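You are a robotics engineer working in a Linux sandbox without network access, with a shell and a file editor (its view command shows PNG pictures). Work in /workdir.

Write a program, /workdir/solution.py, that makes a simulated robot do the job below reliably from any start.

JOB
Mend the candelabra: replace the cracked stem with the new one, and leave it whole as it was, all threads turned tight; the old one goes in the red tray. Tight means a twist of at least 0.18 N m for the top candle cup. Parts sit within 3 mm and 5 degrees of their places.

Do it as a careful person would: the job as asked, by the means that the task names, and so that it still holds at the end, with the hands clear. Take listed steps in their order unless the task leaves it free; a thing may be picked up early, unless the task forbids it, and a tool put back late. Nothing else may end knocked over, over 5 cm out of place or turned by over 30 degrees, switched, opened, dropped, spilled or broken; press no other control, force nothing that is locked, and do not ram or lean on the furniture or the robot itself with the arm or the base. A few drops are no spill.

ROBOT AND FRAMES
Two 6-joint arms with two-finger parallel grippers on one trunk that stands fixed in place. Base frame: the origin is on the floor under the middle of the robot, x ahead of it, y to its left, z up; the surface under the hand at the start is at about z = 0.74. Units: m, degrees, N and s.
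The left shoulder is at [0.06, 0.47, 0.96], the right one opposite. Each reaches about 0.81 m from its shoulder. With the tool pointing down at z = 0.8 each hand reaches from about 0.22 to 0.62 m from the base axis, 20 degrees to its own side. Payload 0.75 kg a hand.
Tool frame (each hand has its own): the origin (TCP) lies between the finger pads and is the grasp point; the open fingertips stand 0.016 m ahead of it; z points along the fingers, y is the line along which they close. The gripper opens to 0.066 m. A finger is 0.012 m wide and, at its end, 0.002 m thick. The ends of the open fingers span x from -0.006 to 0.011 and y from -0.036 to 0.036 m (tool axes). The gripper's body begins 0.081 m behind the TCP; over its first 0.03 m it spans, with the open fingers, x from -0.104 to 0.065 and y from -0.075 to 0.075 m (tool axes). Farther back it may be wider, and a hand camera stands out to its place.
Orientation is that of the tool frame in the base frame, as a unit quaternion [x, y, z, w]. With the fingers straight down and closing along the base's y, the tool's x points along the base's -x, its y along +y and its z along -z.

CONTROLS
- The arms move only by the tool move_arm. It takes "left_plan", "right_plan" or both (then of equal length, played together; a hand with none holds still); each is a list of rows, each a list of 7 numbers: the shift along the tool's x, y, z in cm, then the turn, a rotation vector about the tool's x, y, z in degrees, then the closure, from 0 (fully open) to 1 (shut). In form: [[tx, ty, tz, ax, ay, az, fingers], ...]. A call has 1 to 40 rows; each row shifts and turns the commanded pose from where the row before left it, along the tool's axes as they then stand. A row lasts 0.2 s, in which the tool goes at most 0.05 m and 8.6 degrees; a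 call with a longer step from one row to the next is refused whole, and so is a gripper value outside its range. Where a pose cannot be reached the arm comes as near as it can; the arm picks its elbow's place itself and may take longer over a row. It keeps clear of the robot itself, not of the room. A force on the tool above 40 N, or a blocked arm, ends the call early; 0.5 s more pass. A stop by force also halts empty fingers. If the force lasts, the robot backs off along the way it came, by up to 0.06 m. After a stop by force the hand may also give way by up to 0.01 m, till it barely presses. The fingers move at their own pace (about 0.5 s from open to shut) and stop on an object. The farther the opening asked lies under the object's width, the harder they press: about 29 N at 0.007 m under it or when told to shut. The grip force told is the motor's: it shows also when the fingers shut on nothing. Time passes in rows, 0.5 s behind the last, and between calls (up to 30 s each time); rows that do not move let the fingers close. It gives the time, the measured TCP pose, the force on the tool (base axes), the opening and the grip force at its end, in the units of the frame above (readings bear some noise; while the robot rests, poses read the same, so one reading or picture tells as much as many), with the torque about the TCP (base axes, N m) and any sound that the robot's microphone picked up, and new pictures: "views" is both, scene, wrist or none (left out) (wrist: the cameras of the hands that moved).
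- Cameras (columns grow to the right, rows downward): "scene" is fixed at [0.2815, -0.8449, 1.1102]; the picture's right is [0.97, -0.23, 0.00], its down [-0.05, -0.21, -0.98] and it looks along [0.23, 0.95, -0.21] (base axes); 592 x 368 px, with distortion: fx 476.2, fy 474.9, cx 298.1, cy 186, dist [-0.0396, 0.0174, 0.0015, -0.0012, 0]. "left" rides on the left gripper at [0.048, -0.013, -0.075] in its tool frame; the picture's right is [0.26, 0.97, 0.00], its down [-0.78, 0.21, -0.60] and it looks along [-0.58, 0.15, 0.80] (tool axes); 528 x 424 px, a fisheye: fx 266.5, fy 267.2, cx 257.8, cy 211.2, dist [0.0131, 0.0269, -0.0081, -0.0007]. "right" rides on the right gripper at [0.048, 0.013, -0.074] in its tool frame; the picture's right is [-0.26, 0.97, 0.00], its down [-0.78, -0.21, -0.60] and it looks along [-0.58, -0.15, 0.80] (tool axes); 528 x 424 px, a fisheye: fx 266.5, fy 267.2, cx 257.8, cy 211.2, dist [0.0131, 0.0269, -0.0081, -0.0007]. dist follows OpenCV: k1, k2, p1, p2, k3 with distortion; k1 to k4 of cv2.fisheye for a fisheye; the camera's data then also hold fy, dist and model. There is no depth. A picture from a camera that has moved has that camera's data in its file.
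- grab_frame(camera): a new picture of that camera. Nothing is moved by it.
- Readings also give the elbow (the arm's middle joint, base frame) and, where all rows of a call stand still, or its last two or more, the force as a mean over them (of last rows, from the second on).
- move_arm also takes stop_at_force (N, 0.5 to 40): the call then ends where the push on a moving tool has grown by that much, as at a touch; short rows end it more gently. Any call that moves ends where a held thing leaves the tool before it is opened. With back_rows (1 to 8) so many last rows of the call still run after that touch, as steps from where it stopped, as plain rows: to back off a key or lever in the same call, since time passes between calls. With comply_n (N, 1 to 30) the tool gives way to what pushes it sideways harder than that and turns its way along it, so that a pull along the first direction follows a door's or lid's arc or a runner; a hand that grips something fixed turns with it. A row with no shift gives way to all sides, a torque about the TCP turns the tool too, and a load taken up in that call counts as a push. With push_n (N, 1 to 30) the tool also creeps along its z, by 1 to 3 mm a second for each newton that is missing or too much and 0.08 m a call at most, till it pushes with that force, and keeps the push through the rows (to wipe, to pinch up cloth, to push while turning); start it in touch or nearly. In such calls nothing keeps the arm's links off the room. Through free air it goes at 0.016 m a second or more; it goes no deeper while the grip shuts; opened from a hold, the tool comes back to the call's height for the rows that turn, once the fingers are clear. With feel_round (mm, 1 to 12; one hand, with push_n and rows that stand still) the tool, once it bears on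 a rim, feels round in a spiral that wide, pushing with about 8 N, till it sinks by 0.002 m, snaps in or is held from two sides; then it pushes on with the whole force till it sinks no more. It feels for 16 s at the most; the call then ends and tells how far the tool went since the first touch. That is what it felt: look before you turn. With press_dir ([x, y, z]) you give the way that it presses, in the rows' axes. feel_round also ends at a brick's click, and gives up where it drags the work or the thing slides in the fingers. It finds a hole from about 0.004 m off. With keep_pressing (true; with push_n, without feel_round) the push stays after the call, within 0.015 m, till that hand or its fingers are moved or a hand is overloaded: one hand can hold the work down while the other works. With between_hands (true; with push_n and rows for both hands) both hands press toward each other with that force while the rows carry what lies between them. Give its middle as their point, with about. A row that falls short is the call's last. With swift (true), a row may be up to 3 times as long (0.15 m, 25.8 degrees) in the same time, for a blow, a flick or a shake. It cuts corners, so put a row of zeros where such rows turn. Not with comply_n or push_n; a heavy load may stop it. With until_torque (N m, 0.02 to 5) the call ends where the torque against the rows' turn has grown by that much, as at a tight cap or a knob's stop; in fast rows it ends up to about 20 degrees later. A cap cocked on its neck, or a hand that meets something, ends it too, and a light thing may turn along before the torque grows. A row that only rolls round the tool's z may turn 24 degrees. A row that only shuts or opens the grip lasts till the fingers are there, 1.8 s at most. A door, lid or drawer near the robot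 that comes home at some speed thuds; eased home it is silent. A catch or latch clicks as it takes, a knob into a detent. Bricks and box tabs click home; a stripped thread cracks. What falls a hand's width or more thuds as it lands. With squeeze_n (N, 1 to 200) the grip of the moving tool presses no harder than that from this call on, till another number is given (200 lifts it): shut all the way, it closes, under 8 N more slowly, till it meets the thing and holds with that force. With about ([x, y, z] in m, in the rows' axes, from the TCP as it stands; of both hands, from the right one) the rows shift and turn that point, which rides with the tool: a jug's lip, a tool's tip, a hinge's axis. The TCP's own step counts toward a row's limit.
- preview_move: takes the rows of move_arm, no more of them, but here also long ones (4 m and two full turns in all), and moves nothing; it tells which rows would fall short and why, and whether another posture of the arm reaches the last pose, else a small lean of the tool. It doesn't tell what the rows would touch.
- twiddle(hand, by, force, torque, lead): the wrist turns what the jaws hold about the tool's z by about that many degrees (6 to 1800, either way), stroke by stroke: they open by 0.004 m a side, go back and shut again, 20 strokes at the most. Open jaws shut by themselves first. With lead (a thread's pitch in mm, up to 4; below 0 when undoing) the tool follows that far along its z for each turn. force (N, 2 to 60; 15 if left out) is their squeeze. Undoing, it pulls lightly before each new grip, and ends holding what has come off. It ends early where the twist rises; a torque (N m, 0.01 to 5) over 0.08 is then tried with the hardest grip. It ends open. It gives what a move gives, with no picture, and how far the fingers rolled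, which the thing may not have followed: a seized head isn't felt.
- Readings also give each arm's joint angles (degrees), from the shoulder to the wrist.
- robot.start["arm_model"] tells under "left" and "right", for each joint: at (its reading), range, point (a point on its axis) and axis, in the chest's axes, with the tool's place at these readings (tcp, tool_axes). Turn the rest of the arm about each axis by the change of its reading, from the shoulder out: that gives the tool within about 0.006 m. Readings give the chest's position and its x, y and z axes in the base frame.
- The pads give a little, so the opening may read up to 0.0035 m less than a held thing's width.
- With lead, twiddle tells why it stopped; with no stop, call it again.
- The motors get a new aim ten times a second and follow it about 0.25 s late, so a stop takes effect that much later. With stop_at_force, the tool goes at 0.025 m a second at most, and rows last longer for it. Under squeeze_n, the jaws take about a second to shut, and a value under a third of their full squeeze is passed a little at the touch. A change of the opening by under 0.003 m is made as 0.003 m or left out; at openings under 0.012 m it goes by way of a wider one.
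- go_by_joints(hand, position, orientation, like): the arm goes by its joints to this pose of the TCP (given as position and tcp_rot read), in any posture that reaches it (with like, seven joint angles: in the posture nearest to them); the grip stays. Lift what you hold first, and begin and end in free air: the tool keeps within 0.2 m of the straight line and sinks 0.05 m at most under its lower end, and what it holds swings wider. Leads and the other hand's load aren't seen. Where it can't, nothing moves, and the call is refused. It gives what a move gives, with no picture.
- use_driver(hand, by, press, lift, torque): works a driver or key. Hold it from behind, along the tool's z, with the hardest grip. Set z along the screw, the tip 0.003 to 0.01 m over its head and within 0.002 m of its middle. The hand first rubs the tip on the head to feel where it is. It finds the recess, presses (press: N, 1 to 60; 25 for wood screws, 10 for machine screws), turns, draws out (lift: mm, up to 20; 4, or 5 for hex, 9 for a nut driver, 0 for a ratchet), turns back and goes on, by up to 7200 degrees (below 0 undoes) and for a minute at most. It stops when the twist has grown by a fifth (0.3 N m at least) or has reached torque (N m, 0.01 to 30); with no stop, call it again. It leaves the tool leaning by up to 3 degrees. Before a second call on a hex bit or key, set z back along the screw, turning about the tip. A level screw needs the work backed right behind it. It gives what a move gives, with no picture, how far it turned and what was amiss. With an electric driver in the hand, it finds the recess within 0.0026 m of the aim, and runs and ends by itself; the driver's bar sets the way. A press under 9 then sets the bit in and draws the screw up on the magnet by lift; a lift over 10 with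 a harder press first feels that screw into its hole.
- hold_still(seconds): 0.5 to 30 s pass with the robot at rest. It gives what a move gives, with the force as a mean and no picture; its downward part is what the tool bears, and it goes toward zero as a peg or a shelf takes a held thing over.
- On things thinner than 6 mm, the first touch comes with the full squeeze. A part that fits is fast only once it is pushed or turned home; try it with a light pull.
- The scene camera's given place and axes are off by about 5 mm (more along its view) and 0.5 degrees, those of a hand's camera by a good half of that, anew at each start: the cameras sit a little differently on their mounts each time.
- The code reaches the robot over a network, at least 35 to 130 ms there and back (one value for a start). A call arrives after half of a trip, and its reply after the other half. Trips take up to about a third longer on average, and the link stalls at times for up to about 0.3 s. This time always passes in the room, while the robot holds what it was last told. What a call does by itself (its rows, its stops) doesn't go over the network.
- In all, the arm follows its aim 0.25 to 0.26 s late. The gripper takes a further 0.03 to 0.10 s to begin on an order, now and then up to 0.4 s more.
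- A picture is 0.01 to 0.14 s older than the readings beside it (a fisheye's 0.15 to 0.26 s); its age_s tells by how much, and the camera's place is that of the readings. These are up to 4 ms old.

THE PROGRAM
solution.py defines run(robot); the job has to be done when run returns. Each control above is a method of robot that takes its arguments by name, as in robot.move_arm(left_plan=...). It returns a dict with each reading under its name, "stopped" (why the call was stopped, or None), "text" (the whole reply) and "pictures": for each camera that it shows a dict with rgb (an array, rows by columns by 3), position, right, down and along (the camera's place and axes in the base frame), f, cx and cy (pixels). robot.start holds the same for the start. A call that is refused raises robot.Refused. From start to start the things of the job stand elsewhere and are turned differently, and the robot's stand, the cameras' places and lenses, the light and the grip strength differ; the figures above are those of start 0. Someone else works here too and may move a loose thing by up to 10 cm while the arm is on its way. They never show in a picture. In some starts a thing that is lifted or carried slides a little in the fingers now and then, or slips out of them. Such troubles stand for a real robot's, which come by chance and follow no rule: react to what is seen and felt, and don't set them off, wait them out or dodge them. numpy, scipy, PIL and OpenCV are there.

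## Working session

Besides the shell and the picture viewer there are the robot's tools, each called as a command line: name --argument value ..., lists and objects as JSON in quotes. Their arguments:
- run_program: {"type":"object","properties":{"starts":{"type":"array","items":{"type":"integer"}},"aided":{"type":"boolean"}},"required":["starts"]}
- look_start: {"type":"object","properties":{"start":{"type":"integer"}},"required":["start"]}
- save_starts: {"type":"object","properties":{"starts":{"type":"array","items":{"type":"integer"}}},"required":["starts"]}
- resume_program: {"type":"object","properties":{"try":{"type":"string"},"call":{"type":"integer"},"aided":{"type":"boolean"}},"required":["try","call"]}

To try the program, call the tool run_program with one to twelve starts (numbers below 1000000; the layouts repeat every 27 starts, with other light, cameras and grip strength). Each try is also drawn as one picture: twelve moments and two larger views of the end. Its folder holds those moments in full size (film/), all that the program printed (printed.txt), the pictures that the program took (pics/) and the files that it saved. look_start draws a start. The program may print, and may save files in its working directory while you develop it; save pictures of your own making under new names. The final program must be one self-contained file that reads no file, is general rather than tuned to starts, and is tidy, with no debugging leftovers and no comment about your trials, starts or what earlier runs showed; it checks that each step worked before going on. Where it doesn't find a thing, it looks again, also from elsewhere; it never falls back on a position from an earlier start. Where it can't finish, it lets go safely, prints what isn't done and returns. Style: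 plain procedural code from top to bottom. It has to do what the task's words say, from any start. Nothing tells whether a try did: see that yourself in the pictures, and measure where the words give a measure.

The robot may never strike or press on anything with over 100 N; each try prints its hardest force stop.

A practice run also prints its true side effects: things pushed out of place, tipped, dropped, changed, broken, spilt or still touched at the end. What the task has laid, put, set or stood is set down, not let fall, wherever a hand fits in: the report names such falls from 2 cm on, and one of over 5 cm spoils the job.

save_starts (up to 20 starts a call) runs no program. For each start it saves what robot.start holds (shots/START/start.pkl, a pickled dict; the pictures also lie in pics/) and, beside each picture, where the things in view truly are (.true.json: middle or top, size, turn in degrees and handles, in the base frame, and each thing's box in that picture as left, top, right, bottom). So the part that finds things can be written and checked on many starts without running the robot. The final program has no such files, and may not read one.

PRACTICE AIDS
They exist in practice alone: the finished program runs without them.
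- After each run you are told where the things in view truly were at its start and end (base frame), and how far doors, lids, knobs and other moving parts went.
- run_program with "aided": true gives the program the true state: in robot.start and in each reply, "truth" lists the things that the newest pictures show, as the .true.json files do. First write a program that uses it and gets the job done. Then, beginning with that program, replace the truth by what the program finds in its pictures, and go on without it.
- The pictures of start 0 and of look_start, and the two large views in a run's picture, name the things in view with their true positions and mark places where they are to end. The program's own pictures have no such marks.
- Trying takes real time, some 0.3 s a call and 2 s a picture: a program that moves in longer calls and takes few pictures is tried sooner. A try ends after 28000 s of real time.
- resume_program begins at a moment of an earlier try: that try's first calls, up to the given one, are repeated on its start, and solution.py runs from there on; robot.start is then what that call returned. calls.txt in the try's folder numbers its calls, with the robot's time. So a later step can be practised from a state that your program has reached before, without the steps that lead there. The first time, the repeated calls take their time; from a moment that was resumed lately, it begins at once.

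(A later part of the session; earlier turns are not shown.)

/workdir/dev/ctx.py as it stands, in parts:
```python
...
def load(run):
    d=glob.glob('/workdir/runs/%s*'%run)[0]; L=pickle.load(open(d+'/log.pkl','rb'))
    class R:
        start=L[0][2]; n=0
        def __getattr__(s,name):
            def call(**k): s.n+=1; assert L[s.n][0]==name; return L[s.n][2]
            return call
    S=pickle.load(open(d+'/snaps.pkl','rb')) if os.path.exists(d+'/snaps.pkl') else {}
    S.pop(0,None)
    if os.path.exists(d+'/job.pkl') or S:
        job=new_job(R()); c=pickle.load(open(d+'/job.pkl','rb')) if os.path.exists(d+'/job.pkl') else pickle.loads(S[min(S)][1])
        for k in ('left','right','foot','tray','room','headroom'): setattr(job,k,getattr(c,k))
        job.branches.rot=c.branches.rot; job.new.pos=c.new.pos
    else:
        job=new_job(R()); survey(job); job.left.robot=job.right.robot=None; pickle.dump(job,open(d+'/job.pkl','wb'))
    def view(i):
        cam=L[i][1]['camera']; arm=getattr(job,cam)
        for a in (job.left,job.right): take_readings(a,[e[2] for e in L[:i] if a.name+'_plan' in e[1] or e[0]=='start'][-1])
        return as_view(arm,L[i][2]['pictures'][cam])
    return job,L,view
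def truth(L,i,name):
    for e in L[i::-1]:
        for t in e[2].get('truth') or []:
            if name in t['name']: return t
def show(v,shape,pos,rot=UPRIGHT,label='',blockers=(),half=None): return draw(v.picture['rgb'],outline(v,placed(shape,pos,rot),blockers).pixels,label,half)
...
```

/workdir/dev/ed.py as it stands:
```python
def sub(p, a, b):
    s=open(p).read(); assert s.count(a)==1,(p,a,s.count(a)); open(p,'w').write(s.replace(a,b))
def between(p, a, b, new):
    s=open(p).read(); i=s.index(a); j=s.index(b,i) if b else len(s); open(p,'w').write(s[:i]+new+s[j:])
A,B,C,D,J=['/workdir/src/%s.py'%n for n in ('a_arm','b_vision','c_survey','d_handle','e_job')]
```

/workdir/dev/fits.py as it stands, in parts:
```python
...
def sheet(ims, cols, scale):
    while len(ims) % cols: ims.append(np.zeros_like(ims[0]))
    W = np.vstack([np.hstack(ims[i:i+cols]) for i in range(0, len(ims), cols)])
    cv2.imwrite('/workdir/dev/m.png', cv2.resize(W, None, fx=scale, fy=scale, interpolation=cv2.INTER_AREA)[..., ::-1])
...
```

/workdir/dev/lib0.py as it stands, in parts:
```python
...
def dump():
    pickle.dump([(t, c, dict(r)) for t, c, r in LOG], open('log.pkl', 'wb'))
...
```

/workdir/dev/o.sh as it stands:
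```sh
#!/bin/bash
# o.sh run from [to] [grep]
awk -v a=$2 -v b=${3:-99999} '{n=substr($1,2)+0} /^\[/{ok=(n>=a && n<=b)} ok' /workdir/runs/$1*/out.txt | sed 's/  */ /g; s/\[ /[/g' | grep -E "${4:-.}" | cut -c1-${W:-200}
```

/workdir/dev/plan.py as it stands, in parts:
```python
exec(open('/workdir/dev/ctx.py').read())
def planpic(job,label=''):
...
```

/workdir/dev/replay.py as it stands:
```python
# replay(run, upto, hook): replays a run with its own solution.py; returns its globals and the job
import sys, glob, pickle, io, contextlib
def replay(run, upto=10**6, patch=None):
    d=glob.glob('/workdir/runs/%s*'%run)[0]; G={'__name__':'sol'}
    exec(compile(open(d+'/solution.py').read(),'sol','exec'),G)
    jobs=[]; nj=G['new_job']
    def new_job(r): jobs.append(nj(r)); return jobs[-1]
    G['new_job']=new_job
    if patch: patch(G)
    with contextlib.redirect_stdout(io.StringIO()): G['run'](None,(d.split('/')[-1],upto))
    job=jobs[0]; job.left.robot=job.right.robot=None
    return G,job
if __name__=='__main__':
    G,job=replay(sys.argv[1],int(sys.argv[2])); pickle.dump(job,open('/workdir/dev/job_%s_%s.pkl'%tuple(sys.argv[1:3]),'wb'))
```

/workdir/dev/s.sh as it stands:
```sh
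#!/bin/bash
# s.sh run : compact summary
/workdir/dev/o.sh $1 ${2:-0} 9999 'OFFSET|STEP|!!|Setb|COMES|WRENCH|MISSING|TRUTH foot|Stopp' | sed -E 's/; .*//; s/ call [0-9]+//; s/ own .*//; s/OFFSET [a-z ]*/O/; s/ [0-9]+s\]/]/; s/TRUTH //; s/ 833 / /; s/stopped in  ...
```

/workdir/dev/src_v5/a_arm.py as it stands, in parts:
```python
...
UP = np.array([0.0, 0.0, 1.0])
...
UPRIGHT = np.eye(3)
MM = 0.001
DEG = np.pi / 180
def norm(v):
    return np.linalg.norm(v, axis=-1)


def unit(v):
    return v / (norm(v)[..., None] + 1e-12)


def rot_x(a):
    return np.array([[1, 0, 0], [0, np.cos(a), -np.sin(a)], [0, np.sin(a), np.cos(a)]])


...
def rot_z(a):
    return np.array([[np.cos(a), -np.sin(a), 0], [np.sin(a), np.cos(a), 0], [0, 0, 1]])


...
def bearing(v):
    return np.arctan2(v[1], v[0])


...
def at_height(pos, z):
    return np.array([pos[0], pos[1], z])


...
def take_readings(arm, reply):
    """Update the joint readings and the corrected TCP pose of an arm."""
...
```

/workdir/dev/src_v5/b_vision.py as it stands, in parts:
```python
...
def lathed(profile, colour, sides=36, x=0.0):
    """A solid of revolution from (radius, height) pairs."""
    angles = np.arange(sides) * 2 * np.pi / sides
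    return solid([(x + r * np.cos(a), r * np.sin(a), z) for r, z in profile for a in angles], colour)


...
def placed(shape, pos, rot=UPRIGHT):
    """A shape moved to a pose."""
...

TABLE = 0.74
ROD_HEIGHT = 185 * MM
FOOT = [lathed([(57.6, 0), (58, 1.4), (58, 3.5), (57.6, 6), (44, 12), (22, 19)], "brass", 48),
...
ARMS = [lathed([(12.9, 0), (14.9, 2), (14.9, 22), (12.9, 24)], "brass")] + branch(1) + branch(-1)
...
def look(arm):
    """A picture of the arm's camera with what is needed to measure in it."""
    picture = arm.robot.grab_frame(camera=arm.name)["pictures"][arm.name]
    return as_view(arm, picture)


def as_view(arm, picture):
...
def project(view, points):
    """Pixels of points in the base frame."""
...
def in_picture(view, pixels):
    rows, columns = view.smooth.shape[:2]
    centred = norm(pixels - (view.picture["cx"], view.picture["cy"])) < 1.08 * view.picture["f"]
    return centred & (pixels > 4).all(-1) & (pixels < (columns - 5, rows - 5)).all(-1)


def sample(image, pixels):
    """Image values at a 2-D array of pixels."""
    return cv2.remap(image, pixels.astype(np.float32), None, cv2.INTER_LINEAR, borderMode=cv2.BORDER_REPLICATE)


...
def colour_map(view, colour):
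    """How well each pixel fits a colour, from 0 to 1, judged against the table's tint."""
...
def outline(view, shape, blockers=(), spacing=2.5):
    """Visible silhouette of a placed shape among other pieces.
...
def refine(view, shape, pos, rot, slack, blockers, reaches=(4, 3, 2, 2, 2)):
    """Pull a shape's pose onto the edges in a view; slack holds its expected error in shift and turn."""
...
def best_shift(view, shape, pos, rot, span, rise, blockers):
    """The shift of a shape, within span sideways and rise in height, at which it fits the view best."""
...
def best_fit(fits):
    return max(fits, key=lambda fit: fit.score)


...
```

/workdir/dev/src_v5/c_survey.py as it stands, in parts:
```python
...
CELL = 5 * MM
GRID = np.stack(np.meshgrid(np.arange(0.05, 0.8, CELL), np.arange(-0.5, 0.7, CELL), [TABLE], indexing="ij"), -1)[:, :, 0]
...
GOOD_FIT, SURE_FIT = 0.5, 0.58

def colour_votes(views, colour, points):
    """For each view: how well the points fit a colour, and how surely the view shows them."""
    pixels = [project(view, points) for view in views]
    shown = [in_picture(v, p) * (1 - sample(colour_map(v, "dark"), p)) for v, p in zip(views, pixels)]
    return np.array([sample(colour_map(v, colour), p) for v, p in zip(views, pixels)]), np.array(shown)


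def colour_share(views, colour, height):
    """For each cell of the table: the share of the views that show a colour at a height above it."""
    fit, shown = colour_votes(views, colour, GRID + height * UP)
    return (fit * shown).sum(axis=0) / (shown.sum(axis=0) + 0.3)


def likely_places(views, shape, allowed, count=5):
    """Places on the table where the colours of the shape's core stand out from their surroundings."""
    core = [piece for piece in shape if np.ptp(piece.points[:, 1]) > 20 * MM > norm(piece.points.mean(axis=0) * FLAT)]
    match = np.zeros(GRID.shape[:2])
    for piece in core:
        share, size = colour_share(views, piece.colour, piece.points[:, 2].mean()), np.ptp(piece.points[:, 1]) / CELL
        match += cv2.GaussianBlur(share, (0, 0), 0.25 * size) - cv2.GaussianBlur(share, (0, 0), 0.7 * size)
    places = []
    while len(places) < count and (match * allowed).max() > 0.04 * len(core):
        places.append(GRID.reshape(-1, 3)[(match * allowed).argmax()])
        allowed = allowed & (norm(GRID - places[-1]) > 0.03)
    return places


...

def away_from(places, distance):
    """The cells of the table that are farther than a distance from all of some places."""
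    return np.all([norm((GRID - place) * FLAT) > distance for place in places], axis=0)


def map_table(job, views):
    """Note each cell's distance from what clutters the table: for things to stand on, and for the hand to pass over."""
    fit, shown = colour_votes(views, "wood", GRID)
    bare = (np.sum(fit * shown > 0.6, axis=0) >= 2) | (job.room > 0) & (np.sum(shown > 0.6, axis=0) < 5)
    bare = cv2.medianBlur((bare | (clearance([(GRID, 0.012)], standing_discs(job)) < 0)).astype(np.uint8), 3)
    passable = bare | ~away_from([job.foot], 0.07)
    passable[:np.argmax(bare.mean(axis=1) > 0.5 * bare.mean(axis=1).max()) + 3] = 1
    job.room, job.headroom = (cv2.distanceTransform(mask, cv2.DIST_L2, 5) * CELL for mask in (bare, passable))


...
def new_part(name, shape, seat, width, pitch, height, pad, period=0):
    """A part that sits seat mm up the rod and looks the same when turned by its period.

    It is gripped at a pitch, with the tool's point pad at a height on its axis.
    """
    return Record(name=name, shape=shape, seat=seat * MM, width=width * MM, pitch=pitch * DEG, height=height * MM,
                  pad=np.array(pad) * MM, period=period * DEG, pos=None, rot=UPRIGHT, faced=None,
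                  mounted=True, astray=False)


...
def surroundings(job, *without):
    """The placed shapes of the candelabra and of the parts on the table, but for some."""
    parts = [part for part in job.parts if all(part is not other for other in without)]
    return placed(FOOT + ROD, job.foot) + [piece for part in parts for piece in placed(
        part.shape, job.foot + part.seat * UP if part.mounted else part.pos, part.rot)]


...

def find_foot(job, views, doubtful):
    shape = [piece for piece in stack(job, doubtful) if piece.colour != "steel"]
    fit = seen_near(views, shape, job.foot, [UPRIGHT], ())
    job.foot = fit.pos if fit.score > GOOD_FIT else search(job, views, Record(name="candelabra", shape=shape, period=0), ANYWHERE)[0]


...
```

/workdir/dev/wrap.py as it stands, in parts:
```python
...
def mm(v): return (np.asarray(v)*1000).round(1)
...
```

View /workdir/dev/m.png

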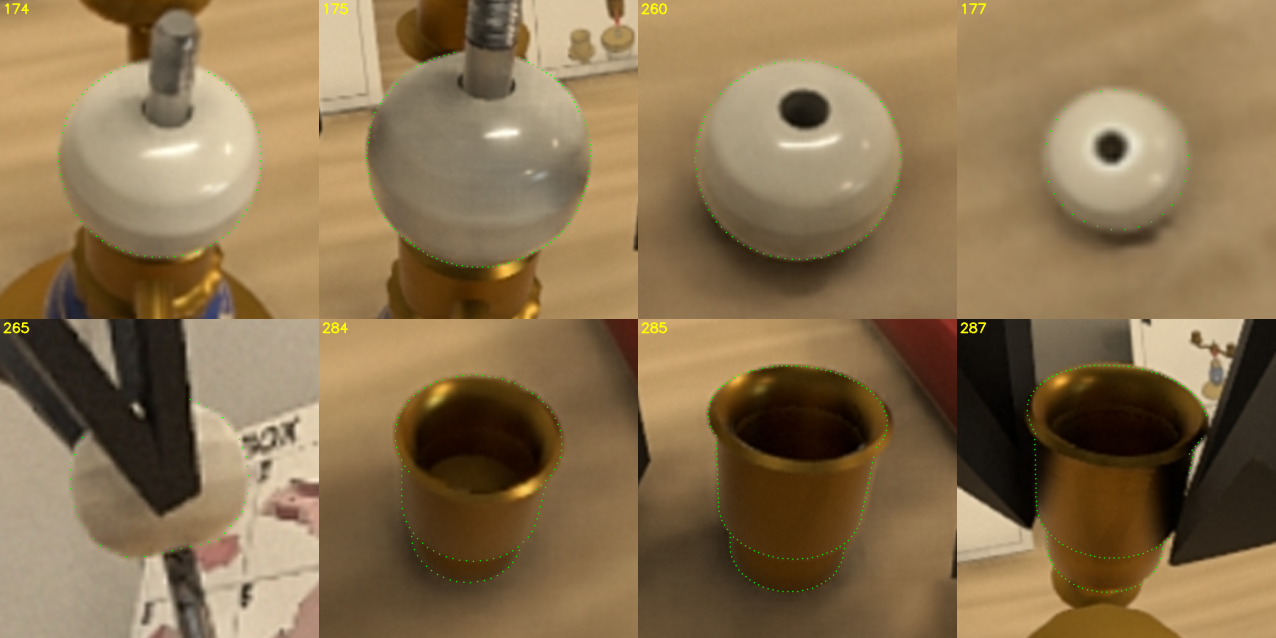

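```bash
cd /workdir
python3 - <<'E'
exec(open('dev/ed.py').read())
# ---- vision
sub(C,'''def colour_votes(views, colour, points):
    """For each view: how well the points fit a colour, and how surely the view shows them."""
    pixels = [project(view, points) for view in views]
    shown = [in_picture(v, p) * (1 - sample(colour_map(v, "dark"), p)) for v, p in zip(views, pixels)]
    return np.array([sample(colour_map(v, colour), p) for v, p in zip(views, pixels)]), np.array(shown)


def colour_share(views, colour, height):
    """For each cell of the table: the share of the views that show a colour at a height above it."""
    fit, shown = colour_votes(views, colour, GRID + height * UP)
    return (fit * shown).sum(axis=0) / (shown.sum(axis=0) + 0.3)


def likely_places(views, shape, allowed, count=5):
''','''def uncovered(view, blockers):
    """How surely each pixel shows neither the dark fingers nor any of some placed pieces."""
    free = 1 - colour_map(view, "dark")
    for piece in blockers:
        hull = cv2.convexHull(project(view, piece.points).round().astype(np.int32))
        cv2.polylines(cv2.fillConvexPoly(free, hull, 0), [hull], True, 0, 4)
    return free


def colour_votes(views, colour, height, blockers=()):
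    """For each view and each cell of the table: how well a colour fits at a height above it, and how surely that is shown."""
    pixels = [project(view, GRID + height * UP) for view in views]
    shown = [in_picture(v, p) * sample(uncovered(v, blockers), p) for v, p in zip(views, pixels)]
    return np.array([sample(colour_map(v, colour), p) for v, p in zip(views, pixels)]), np.array(shown)


def likely_places(views, shape, blockers, count=5):
''')
sub(C,'''        share, size = colour_share(views, piece.colour, piece.points[:, 2].mean()), np.ptp(piece.points[:, 1]) / CELL
''','''        fit, shown = colour_votes(views, piece.colour, piece.points[:, 2].mean(), blockers)
        share, size = (fit * shown).sum(axis=0) / (shown.sum(axis=0) + 0.3), np.ptp(piece.points[:, 1]) / CELL
''')
sub(C,'''    while len(places) < count and (match * allowed).max() > 0.04 * len(core):
        places.append(GRID.reshape(-1, 3)[(match * allowed).argmax()])
        allowed = allowed & (norm(GRID - places[-1]) > 0.03)
''','''    while len(places) < count and match.max() > 0.04 * len(core):
        places.append(GRID.reshape(-1, 3)[match.argmax()])
        match *= norm(GRID - places[-1]) > 0.03
''')
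sub(C,'colour_votes(views, "wood", GRID)','colour_votes(views, "wood", 0)')
E
cat > dev/rec.py <<'E'
# case(run, call): job state + the views of the take_stock that follows the setback at `call`
exec(open('/workdir/dev/ctx.py').read())
from replay import replay
def case(run, call, count=10):
    f='/workdir/dev/job_%s_%s.pkl'%(run,call)
    if not os.path.exists(f): pickle.dump(replay(run,call)[1],open(f,'wb'))
    old=pickle.load(open(f,'rb'))
    d=glob.glob('/workdir/runs/%s*'%run)[0]; L=pickle.load(open(d+'/log.pkl','rb'))
    class R: start=L[0][2]
    job=new_job(R())
    for k,v in vars(old).items():
        if k in('left','right'): vars(getattr(job,k)).update(vars(v)); getattr(job,k).held=None
        elif hasattr(v,'shape') and hasattr(v,'name') and hasattr(job,k) and k!='doubtful': vars(getattr(job,k)).update({a:b for a,b in vars(v).items() if a in('pos','rot','mounted','place','astray','faced')})
        elif k not in('parts','doubtful'): setattr(job,k,v)
    job.parts=[p for p in job.parts if p.name in [q.name for q in old.parts]]
    def view(i):
        cam=L[i][1]['camera']; arm=getattr(job,cam)
        take_readings(arm,[e[2] for e in L[:i] if cam+'_plan' in e[1] or e[0]=='start'][-1])
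        return as_view(arm,L[i][2]['pictures'][cam])
    idx=[i for i in range(call,len(L)) if L[i][0]=='grab_frame'][:count]
    return job,L,[view(i) for i in idx],idx
E
for c in "031_start82 245" "031_start87 291" "031_start101 265" "031_start107 325" "031_start107 170" "031_start85 103" "031_start105 178" "031_start88 412"; do echo $c; done | xargs -P2 -L1 sh -c 'python3 dev/replay.py $0 $1'; dev/s.sh 030_start77 | grep "!!" | cut -c1-400; ls dev/job_*
```

```text
[25] STEP 1 loosen ['candle cup'] [54] WRENCH [0.03 0.08 0.1 0.1 0.07 0.08 0.09 0.06 0.05 0.05 0.05 0.06 0.05 0.05 0.06] [85] !!  the held thing left the tool Setback: the candle cup slipped out. 
[306] STEP 8 mount ['new stem'] [338] !!  the held thing left the tool Setback: the new stem slipped out. Stopped: there is no room on the table. Not done: put on the new stem, put on the collar, put on the arm piece, put on the ball, put on the drip pan, put on the candle cup, tighten the candle cup, che 
dev/job_030_start67_9999.pkl
dev/job_030_start77_9999.pkl
dev/job_031_start101_265.pkl
dev/job_031_start105_178.pkl
dev/job_031_start107_170.pkl
dev/job_031_start107_325.pkl
dev/job_031_start82_245.pkl
dev/job_031_start85_103.pkl
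dev/job_031_start87_291.pkl
dev/job_031_start88_412.pkl
```

```bash
cd /workdir; python3 - <<'E'
exec(open('dev/ed.py').read())
sub(C,'''def away_from(places, distance):
''','''def attitudes(part, step):
    """Orientations in which a part may have come to rest, about step degrees apart."""
    if part.shape is ARMS:
        return [rot_z(turn * DEG) @ rot_x(tilt * DEG) for tilt in (0, 90, 180, 270) for turn in range(0, 180, step // 3)]
    return [rot_z(turn) @ rot_x(tilt * DEG) for tilt in range(0, 91 if part.reversible else 181, step)
            for turn in np.linspace(0, 2 * np.pi, int(360 / step * np.sin(tilt * DEG)) + 1, endpoint=False)]


def joint_fit(views, sizes, rot, scores, places):
    """Join what some views show of one thing: the point where the lines of sight cross, and the mean score."""
    weights = sizes * np.square(scores) + 1e-6
    rays = unit(np.array(places) - [view.pos for view in views])
    across = weights[:, None, None] * (np.eye(3) - 0.97 * rays[:, None] * rays[..., None])
    pos = np.linalg.solve(across.sum(axis=0), np.einsum("nij,nj->i", across, places))
    return Record(pos=pos, rot=rot, places=places, score=sizes @ scores / (sizes.sum() + 10))


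def lying_near(views, part, middle, span, blockers):
    """The middle and orientation of a part that lies any way round near a point, by the views that show most of it."""
    shape = placed(part.shape + part.marks, -part.height * UP)
    sizes = np.array([len(outline(view, placed(shape, middle), blockers).points) for view in views])
    views, sizes = [views[k] for k in np.argsort(sizes)[-4:]], np.sort(sizes)[-4:]

    def trials(middle, span, step):
        fits = [joint_fit(views, sizes, rot, *zip(*[best_shift(view, shape, middle, rot, span, span, blockers) for view in views]))
                for rot in attitudes(part, step)]
        return sorted(fits, key=lambda fit: -fit.score)

    def polished(trial):
        rot = trial.rot
        for lean in (3, 3, 0.1):
            fits = []
            for view, pos in zip(views, trial.places):
                fits.append(refine(view, shape, pos, rot, [4 * MM] * 3 + [lean * DEG] * 3, blockers, (3, 2, 2)))
                rot = fits[-1].rot if fits[-1].score > GOOD_FIT else rot
        return joint_fit(views, sizes, rot, [fit.score for fit in fits], [fit.pos for fit in fits])

    rough = trials(middle, span, 30)[0]
    return best_fit(map(polished, trials(rough.pos, 6 * MM, 18)[:5])) if rough.score > 0.3 else rough


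def away_from(places, distance):
''')
sub(C,'''    return Record(name=name, shape=shape, seat=seat * MM, width=width * MM, pitch=pitch * DEG, height=height * MM,
                  pad=np.array(pad) * MM, period=period * DEG, pos=None, rot=UPRIGHT, faced=None,
                  mounted=True, astray=False)
''','''    ends = (-1, shape[0].points[:, 2].max() / MM + 0.7)
    bore = [lathed([(4.6, z), (4.6, z + 0.3)], "dark", 16) for z in ends if shape[0].colour != "brass"]
    return Record(name=name, shape=shape, marks=bore, seat=seat * MM, width=width * MM, pitch=pitch * DEG,
                  height=height * MM, pad=np.array(pad) * MM, period=period * DEG, reversible=len(shape) == 1,
                  pos=None, rot=UPRIGHT, faced=None, mounted=True, astray=False)
''')
E
cat > dev/t5.py <<'E'
exec(open('/workdir/dev/rec.py').read())
import time
ims=[]
for run,call,name,key in [('031_start82',245,'old','cracked'),('031_start87',291,'new','new'),('031_start101',265,'new','new'),('031_start107',325,'new','new'),('031_start107',170,'pan','pan'),('031_start85',103,'cup','cup'),('031_start105',178,'branches','arm'),('031_start88',412,'pan','pan')]:
    job,L,views,idx=case(run,call); part=getattr(job,name); bl=surroundings(job,part)
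    t=truth(L,idx[-1],key); print(run,t['name'],t['centre'],t['tilt'])
    t0=time.time(); fits=[]
    for place in [job.foot+part.seat*UP]+likely_places(views,part.shape,bl):
        f=lying_near(views,part,place+part.height*UP,20*MM,bl); fits.append(f)
        print('   ',mm(place),mm(f.pos),'tilt %.0f head %.0f sc %.2f'%(np.arccos(f.rot[2,2])/DEG,bearing(f.rot[:,2])/DEG,f.score),'%.0fs'%(time.time()-t0))
    f=best_fit(fits); sh=placed(part.shape+part.marks,-part.height*UP)
    vs=sorted(views,key=lambda v:-len(outline(v,placed(sh,f.pos,f.rot),bl).points))[:2]
    ims+=[show(v,sh,f.pos,f.rot,run[9:],bl) for v in vs]
sheet(ims,6,0.35)
E
OMP_NUM_THREADS=1 python3 dev/t5.py
```

```text
031_start82 cracked stem [0.385, -0.06, 0.766] 90
    [442.2  85.5 768.8] [438.   91.4 804.7] tilt 60 head -57 sc 0.08 2s
    [390. -50. 740.] [394.8 -59.7 766.3] tilt 89 head 117 sc 0.71 5s
    [410. -75. 740.] [395.4 -61.  766.3] tilt 90 head -62 sc 0.74 8s
    [500. 495. 740.] [510.6 505.8 789.8] tilt 30 head 30 sc 0.18 8s
    [380. -80. 740.] [395.5 -61.3 765.6] tilt 91 head -63 sc 0.70 11s
    [595. 445. 740.] [602.5 459.3 766.5] tilt 60 head 41 sc 0.24 12s
031_start87 new stem [0.233, 0.259, 0.766] 90
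    [439.3  90.3 768. ] [443.2  90.9 792.6] tilt 60 head 139 sc 0.07 2s
    [ 520. -180.  740.] [ 506.4 -174.1  777.6] tilt 3 head -153 sc 0.71 5s
    [225. 270. 740.] [224.1 258.2 766.9] tilt 89 head -112 sc 0.69 7s
    [225. 240. 740.] [224.1 258.3 767.3] tilt 90 head -112 sc 0.67 9s
    [ 530. -210.  740.] [ 517.9 -191.6  775.4] tilt 60 head 106 sc 0.28 10s
    [630. 620. 740.] [646.5 624.6 778.5] tilt 30 head 150 sc 0.13 10s
031_start101 new stem [0.642, 0.282, 0.766] 90
    [358.6  84.2 768.5] [347.8  90.3 798.8] tilt 30 head -90 sc 0.08 2s
    [645. 285. 740.] [640.8 280.2 768.8] tilt 90 head -90 sc 0.72 5s
    [ 445. -165.  740.] [ 433.  -159.3  779.8] tilt 2 head 150 sc 0.69 7s
    [625. 260. 740.] [638.8 279.3 770.7] tilt 90 head -91 sc 0.64 10s
    [ 455. -195.  740.] [ 439.9 -174.5  774.3] tilt 52 head -68 sc 0.37 13s
    [655. 255. 740.] [644.3 278.3 767.5] tilt 92 head -94 sc 0.68 15s
031_start107 new stem [0.488, 0.28, 0.766] 90
    [430.   46.2 770.1] [432.   42.3 784.8] tilt 90 head 132 sc 0.08 2s
    [490. 285. 740.] [485.7 280.7 770.4] tilt 91 head 62 sc 0.76 5s
    [ 465. -120.  740.] [ 454.6 -121.2  779. ] tilt 1 head -177 sc 0.73 8s
    [470. 260. 740.] [484.  279.6 772. ] tilt 85 head -122 sc 0.69 10s
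    [ 470. -150.  740.] [ 458.6 -128.2  782.1] tilt 72 head -72 sc 0.43 13s
    [495. 315. 740.] [487.2 296.9 766.9] tilt 90 head 132 sc 0.22 14s
031_start107 brass drip pan [0.331, 0.413, 0.746] 0
    [429.   44.8 907. ] [426.7  53.9 902.9] tilt 0 head 0 sc 0.15 2s
    [330. 415. 740.] [330.6 414.8 747.3] tilt 3 head 56 sc 0.84 4s
    [410. 525. 740.] [402.8 502.7 756.7] tilt 0 head 0 sc 0.24 5s
    [ 795. -400.  740.] [ 781.3 -389.2  748.9] tilt 60 head 139 sc 0.25 5s
    [330. 445. 740.] [331.9 418.2 747.7] tilt 12 head 57 sc 0.59 7s
    [250. 550. 740.] [260.7 546.4 736.2] tilt 0 head 0 sc 0.20 7s
031_start85 top candle cup [0.429, 0.158, 0.937] 39
    [440.9 164.4 916.9] [434.8 156.8 914.1] tilt 54 head 143 sc 0.49 6s
    [535. 640. 740.] [511.6 628.5 757.9] tilt 90 head -90 sc 0.07 7s
    [545. 685. 740.] [554.2 684.5 763.2] tilt 60 head -90 sc 0.08 8s
    [310. 540. 740.] [324.5 549.6 750.8] tilt 90 head 21 sc 0.23 9s
    [ 740. -120.  740.] [ 749.7 -123.4  759.9] tilt 54 head 144 sc 0.44 12s
    [460. 540. 740.] [457.2 542.3 766.7] tilt 60 head -155 sc 0.25 13s
031_start105 brass arm piece [0.375, 0.127, 0.87] 0
    [374.6 127.3 845.9] [373.3 129.6 856.2] tilt 1 head 22 sc 0.69 35s
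    [ 710. -180.  740.] [ 694.9 -177.4  759.1] tilt 180 head 60 sc 0.11 37s
    [245. 525. 740.] [248.6 537.1 748.8] tilt 180 head 70 sc 0.17 39s
    [380. 335. 740.] [384.8 325.2 772. ] tilt 0 head 0 sc 0.27 42s
    [405. 510. 740.] [413.2 499.9 734.2] tilt 90 head -170 sc 0.15 45s
    [ 750. -350.  740.] [ 756.2 -354.4  767.2] tilt 0 head 0 sc 0.21 47s
031_start88 brass drip pan [0.641, 0.33, 0.746] 0
    [474.  166.1 905. ] [481.1 155.1 900.8] tilt 90 head 48 sc 0.25 2s
    [645. 325. 740.] [643.7 325.4 745.9] tilt 1 head 135 sc 0.81 4s
    [410. 520. 740.] [399.9 496.5 757.2] tilt 30 head 90 sc 0.25 5s
    [615. 325. 740.] [642.3 325.7 747.2] tilt 4 head 87 sc 0.83 7s
    [675. 330. 740.] [645.2 325.5 744.4] tilt 3 head 153 sc 0.80 10s
    [305. 530. 740.] [310.5 508.8 752.7] tilt 30 head 90 sc 0.23 10s
```

View /workdir/dev/m.png

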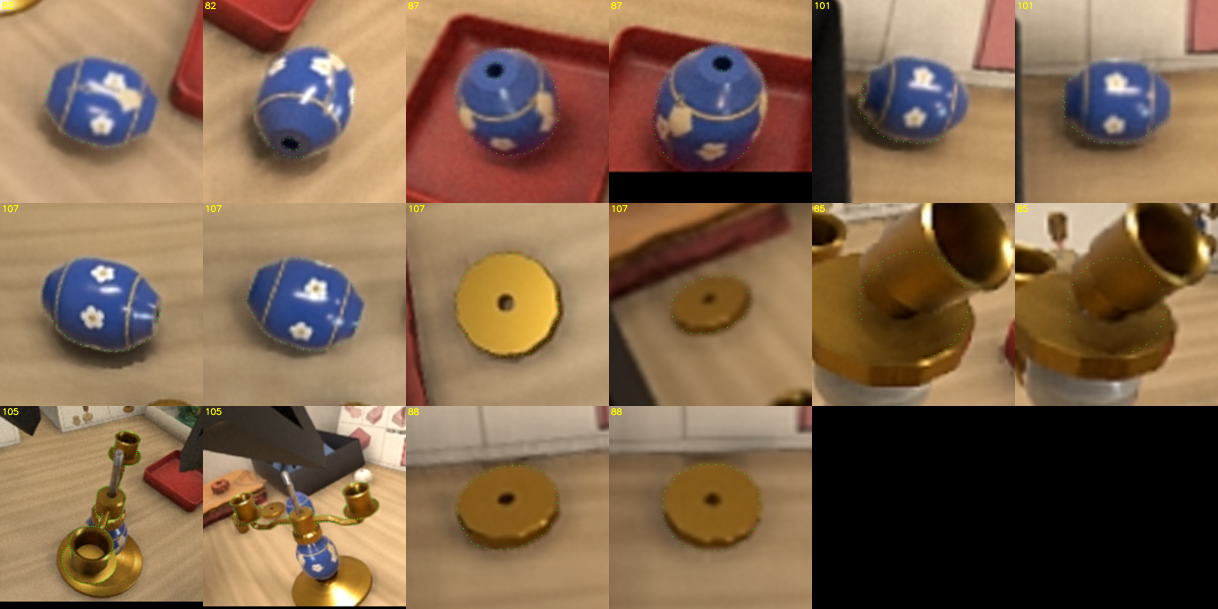

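```bash
cd /workdir; python3 - <<'E'
exec(open('dev/ed.py').read())
between(C,'def lying_near','def away_from','''def lying_near(views, part, place, blockers):
    """The middle and orientation of a part that rests any way round near a place, by the views that show most of it."""
    shape = placed(part.shape + part.marks, -part.height * UP)
    sizes = np.array([len(outline(view, placed(part.shape, place), blockers).points) for view in views])
    views, sizes = [views[k] for k in np.argsort(sizes)[-4:]], np.sort(sizes)[-4:]

    def trials(place, span, step):
        fits = [joint_fit(views, sizes, rot, *zip(*[best_shift(view, shape, place + depth_of(shape, rot) * UP, rot, span, 8 * MM, blockers)
                                                    for view in views])) for rot in attitudes(part, step)]
        return sorted(fits, key=lambda fit: -fit.score)

    def polished(trial):
        rot = trial.rot
        for lean, reaches in ((4, (5, 3, 2)), (3, (3, 2, 2)), (0.1, (3, 2, 2))):
            fits = []
            for view, pos in zip(views, trial.places):
                fits.append(refine(view, shape, pos, rot, [4 * MM] * 3 + [lean * DEG] * 3, blockers, reaches))
                rot = fits[-1].rot if fits[-1].score > 0.4 else rot
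        scores = [fit.score * min(1, 1.5 * fit.count / (size + 1)) for fit, size in zip(fits, sizes)]
        return joint_fit(views, sizes, rot, scores, [fit.pos for fit in fits])

    rough = trials(place, 20 * MM, 30)[0]
    if rough.score < 0.3:
        return rough
    return best_fit(map(polished, trials(at_height(rough.pos, place[2]), 8 * MM, 18)[:5]))


''')
sub(B,'''TABLE = 0.74
''','''def depth_of(shape, rot):
    """How far a turned shape reaches below its origin."""
    return -min((piece.points @ rot[2]).min() for piece in shape)


TABLE = 0.74
''')
sub('dev/t5.py','place+part.height*UP,20*MM,bl','place,bl')
sub('dev/t5.py',"('031_start88',412,'pan','pan')]:","('031_start88',412,'pan','pan')][int(sys.argv[1]):int(sys.argv[2])]:")
E
OMP_NUM_THREADS=1 python3 dev/t5.py 5 6
```

```text
031_start85 top candle cup [0.429, 0.158, 0.937] 39
    [440.9 164.4 916.9] [428.5 158.8 935. ] tilt 40 head -158 sc 0.58 6s
    [535. 640. 740.] [514.3 630.9 761.8] tilt 90 head -90 sc 0.06 7s
    [545. 685. 740.] [554.8 685.5 764. ] tilt 60 head -90 sc 0.07 8s
    [310. 540. 740.] [313.5 544.  757.4] tilt 120 head 41 sc 0.24 9s
    [ 740. -120.  740.] [ 740.5 -120.5  767.1] tilt 55 head -137 sc 0.44 13s
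    [460. 540. 740.] [459.4 546.5 760.8] tilt 150 head 90 sc 0.25 13s
```

```bash
cd /workdir; python3 - <<'E'
import json,glob,collections
D=collections.defaultdict(list)
for f in glob.glob('shots/*/pics/*.true.json'):
    T=json.load(open(f)); T=T if isinstance(T,list) else T.get('things') or list(T.values())[0]
    for t in T:
        if 'foot_top_z' in t: D[t['name'].split()[-1]].append((t['foot_top_z'][1],*t['centre'][:2]))
import numpy as np
for k,v in D.items(): v=np.array(v); print(k,len(v),'top',v[:,0].min(),v[:,0].max(),'x',v[:,1].min(),v[:,1].max(),'y',v[:,2].min(),v[:,2].max())
E
cat dev/plan.py dev/t2.py | head -70
```

```text
foot 90 top 0.925 0.925 x 0.336 0.529 y -0.008 0.349
stem 180 top 0.805 0.833 x 0.336 0.555 y -0.008 0.44
collar 90 top 0.847 0.847 x 0.336 0.529 y -0.008 0.349
piece 90 top 0.894 0.894 x 0.336 0.529 y -0.008 0.349
ball 90 top 0.903 0.903 x 0.336 0.529 y -0.008 0.349
pan 90 top 0.915 0.915 x 0.336 0.529 y -0.008 0.349
cup 90 top 0.951 0.951 x 0.336 0.529 y -0.008 0.349
tray 93 top 0.768 0.79 x 0.421 0.617 y -0.36 -0.035
ring 24 top 0.798 0.798 x 0.335 0.385 y 0.505 0.655
block 69 top 0.788 0.788 x 0.295 0.345 y -0.435 -0.285
shorts 111 top 0.756 0.77 x 0.323 0.386 y -0.442 -0.282
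brush 66 top 0.797 0.797 x 0.37 0.42 y -0.435 -0.285
t-shirt 18 top 0.762 0.782 x 0.335 0.336 y 0.502 0.56
exec(open('/workdir/dev/ctx.py').read())
def planpic(job,label=''):
    k=4; im=cv2.resize(np.dstack([(job.room>0)*90+(job.headroom>0)*30]*3).astype(np.uint8),None,fx=k,fy=k,interpolation=cv2.INTER_NEAREST)
    def dr(ds,c):
        for p,r in ds: cv2.circle(im,tuple(int(v) for v in (k*(p-GRID[0,0])/CELL+k/2)[1::-1]),int(k*r/CELL),c,2)
    dr(hand_discs(job.left,job.relay,LOW_HAND)+[(job.relay,.026)],(0,100,255)); dr([(job.foot,.058)],(255,0,255)); dr([(job.tray.pos,.06)],(255,0,0))
    for p in job.parts:
        if not p.mounted: dr(part_discs(p,p.pos,p.rot[:,0]),(255,255,0))
        elif hasattr(p,'place') and p is not job.old: dr(part_discs(p,p.place,unit((p.place-job.left.shoulder)*FLAT)),(0,255,0))
    im=im[::-1,::-1][60:540,100:740].copy(); cv2.putText(im,label,(5,24),0,.8,(255,255,255),2); return im
def snap(run,k): return pickle.loads(pickle.load(open(glob.glob('/workdir/runs/%s*/snaps.pkl'%run)[0],'rb'))[k][1])
if __name__=='__main__':
    sheet([planpic(j,n) for s in (67,77) for j,n in ((snap('030_start%d'%s,1),str(s)),(pickle.load(open('dev/job_030_start%d_9999.pkl'%s,'rb')),'end'))],2,.8)
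import pickle, glob, json
for f in ('a_arm','b_vision','c_survey'): exec(open('src/%s.py'%f).read())
ims=[]; M=[]
_bp=best_place
def best_place(job,m):
    M.append(int(min(99,1000*np.min(m,axis=0).max()))); return _bp(job,[x+0.0 for x in m]) if M[-1]>-15 else GRID.reshape(-1,3)[np.min(m,axis=0).argmax()]
for s in range(27):
    T={}
    for f in glob.glob('shots/%d/pics/*.true.json'%s):
        j=json.load(open(f)); j=j if isinstance(j,list) else j.get('things')
        for t in j: T[t['name']]=t
    job=new_job(Record(start=pickle.load(open('shots/%d/start.pkl'%s,'rb'))))
    P=lambda n,d: at_height(T[n]['centre'] if n in T else d,TABLE)
    job.foot=P('candelabra foot',None); job.new.pos=P('new stem',(.48,.28)); job.branches.rot=rot_z(T['candelabra foot']['yaw']*DEG)
    tray=P('red tray',(.5,-.12)); ring=P('cedar ring',P('tub',(.567,job.new.pos[1]+.2))+(-.232,.025,0)); dx=ring[0]-.335; br=P('brush',(.37,tray[1]-.25))
    X,Y=GRID[...,0],GRID[...,1]
    bare=(X>.205+dx)&(X<.67+dx)&(Y<ring[1]-.095)&(Y>br[1]+.08)&~((X>.47+dx)&(Y>ring[1]-.145))&~((X>.47+dx)&(Y<br[1]+.15))&(norm(GRID-job.foot)>.06)&(abs(GRID-tray).max(-1)>.063)
    job.room,job.headroom=[cv2.distanceTransform(m.astype(np.uint8),cv2.DIST_L2,5)*CELL for m in (bare,bare|(X<.21+dx)|(norm(GRID-job.foot)<.07))]
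    M.clear(); plan_places(job)
    print(s,(job.foot[:2]*1000).round(),int(1000*(job.foot[0]-.175*unit((job.foot-job.left.shoulder)*FLAT)[0]-.245)),(job.relay[:2]*1000).round(),M,int(1000*clearance(hand_discs(job.left,job.foot,LOW_HAND),[(job.new.pos,.026)])),min(int(1000*p.place[0]) for p in job.parts[2:]))
    im=cv2.resize(np.dstack([bare*110]*3).astype(np.uint8),None,fx=2,fy=2)
    def dr(ds,c):
        for p,r in ds: cv2.circle(im,tuple(int(v) for v in (2*(p-GRID[0,0])/CELL)[1::-1]),int(2*r/CELL),c,1)
    dr(hand_discs(job.left,job.relay,LOW_HAND)+[(job.relay,.026)],(255,100,0)); dr(hand_discs(job.left,job.foot,LOW_HAND),(255,0,255)); dr(part_discs(job.branches,job.foot,job.branches.rot[:,0]),(0,0,255))
    for p in job.parts[2:]: dr(part_discs(p,p.place,unit((p.place-job.left.shoulder)*FLAT)),(0,255,255))
    ims.append(im[::-1,::-1][30:270,70:390])
ims.append(ims[0]*0)
cv2.imwrite('dev/m.png',cv2.resize(np.vstack([np.hstack(ims[i:i+7]) for i in range(0,28,7)]),None,fx=.65,fy=.65,interpolation=cv2.INTER_AREA))
```

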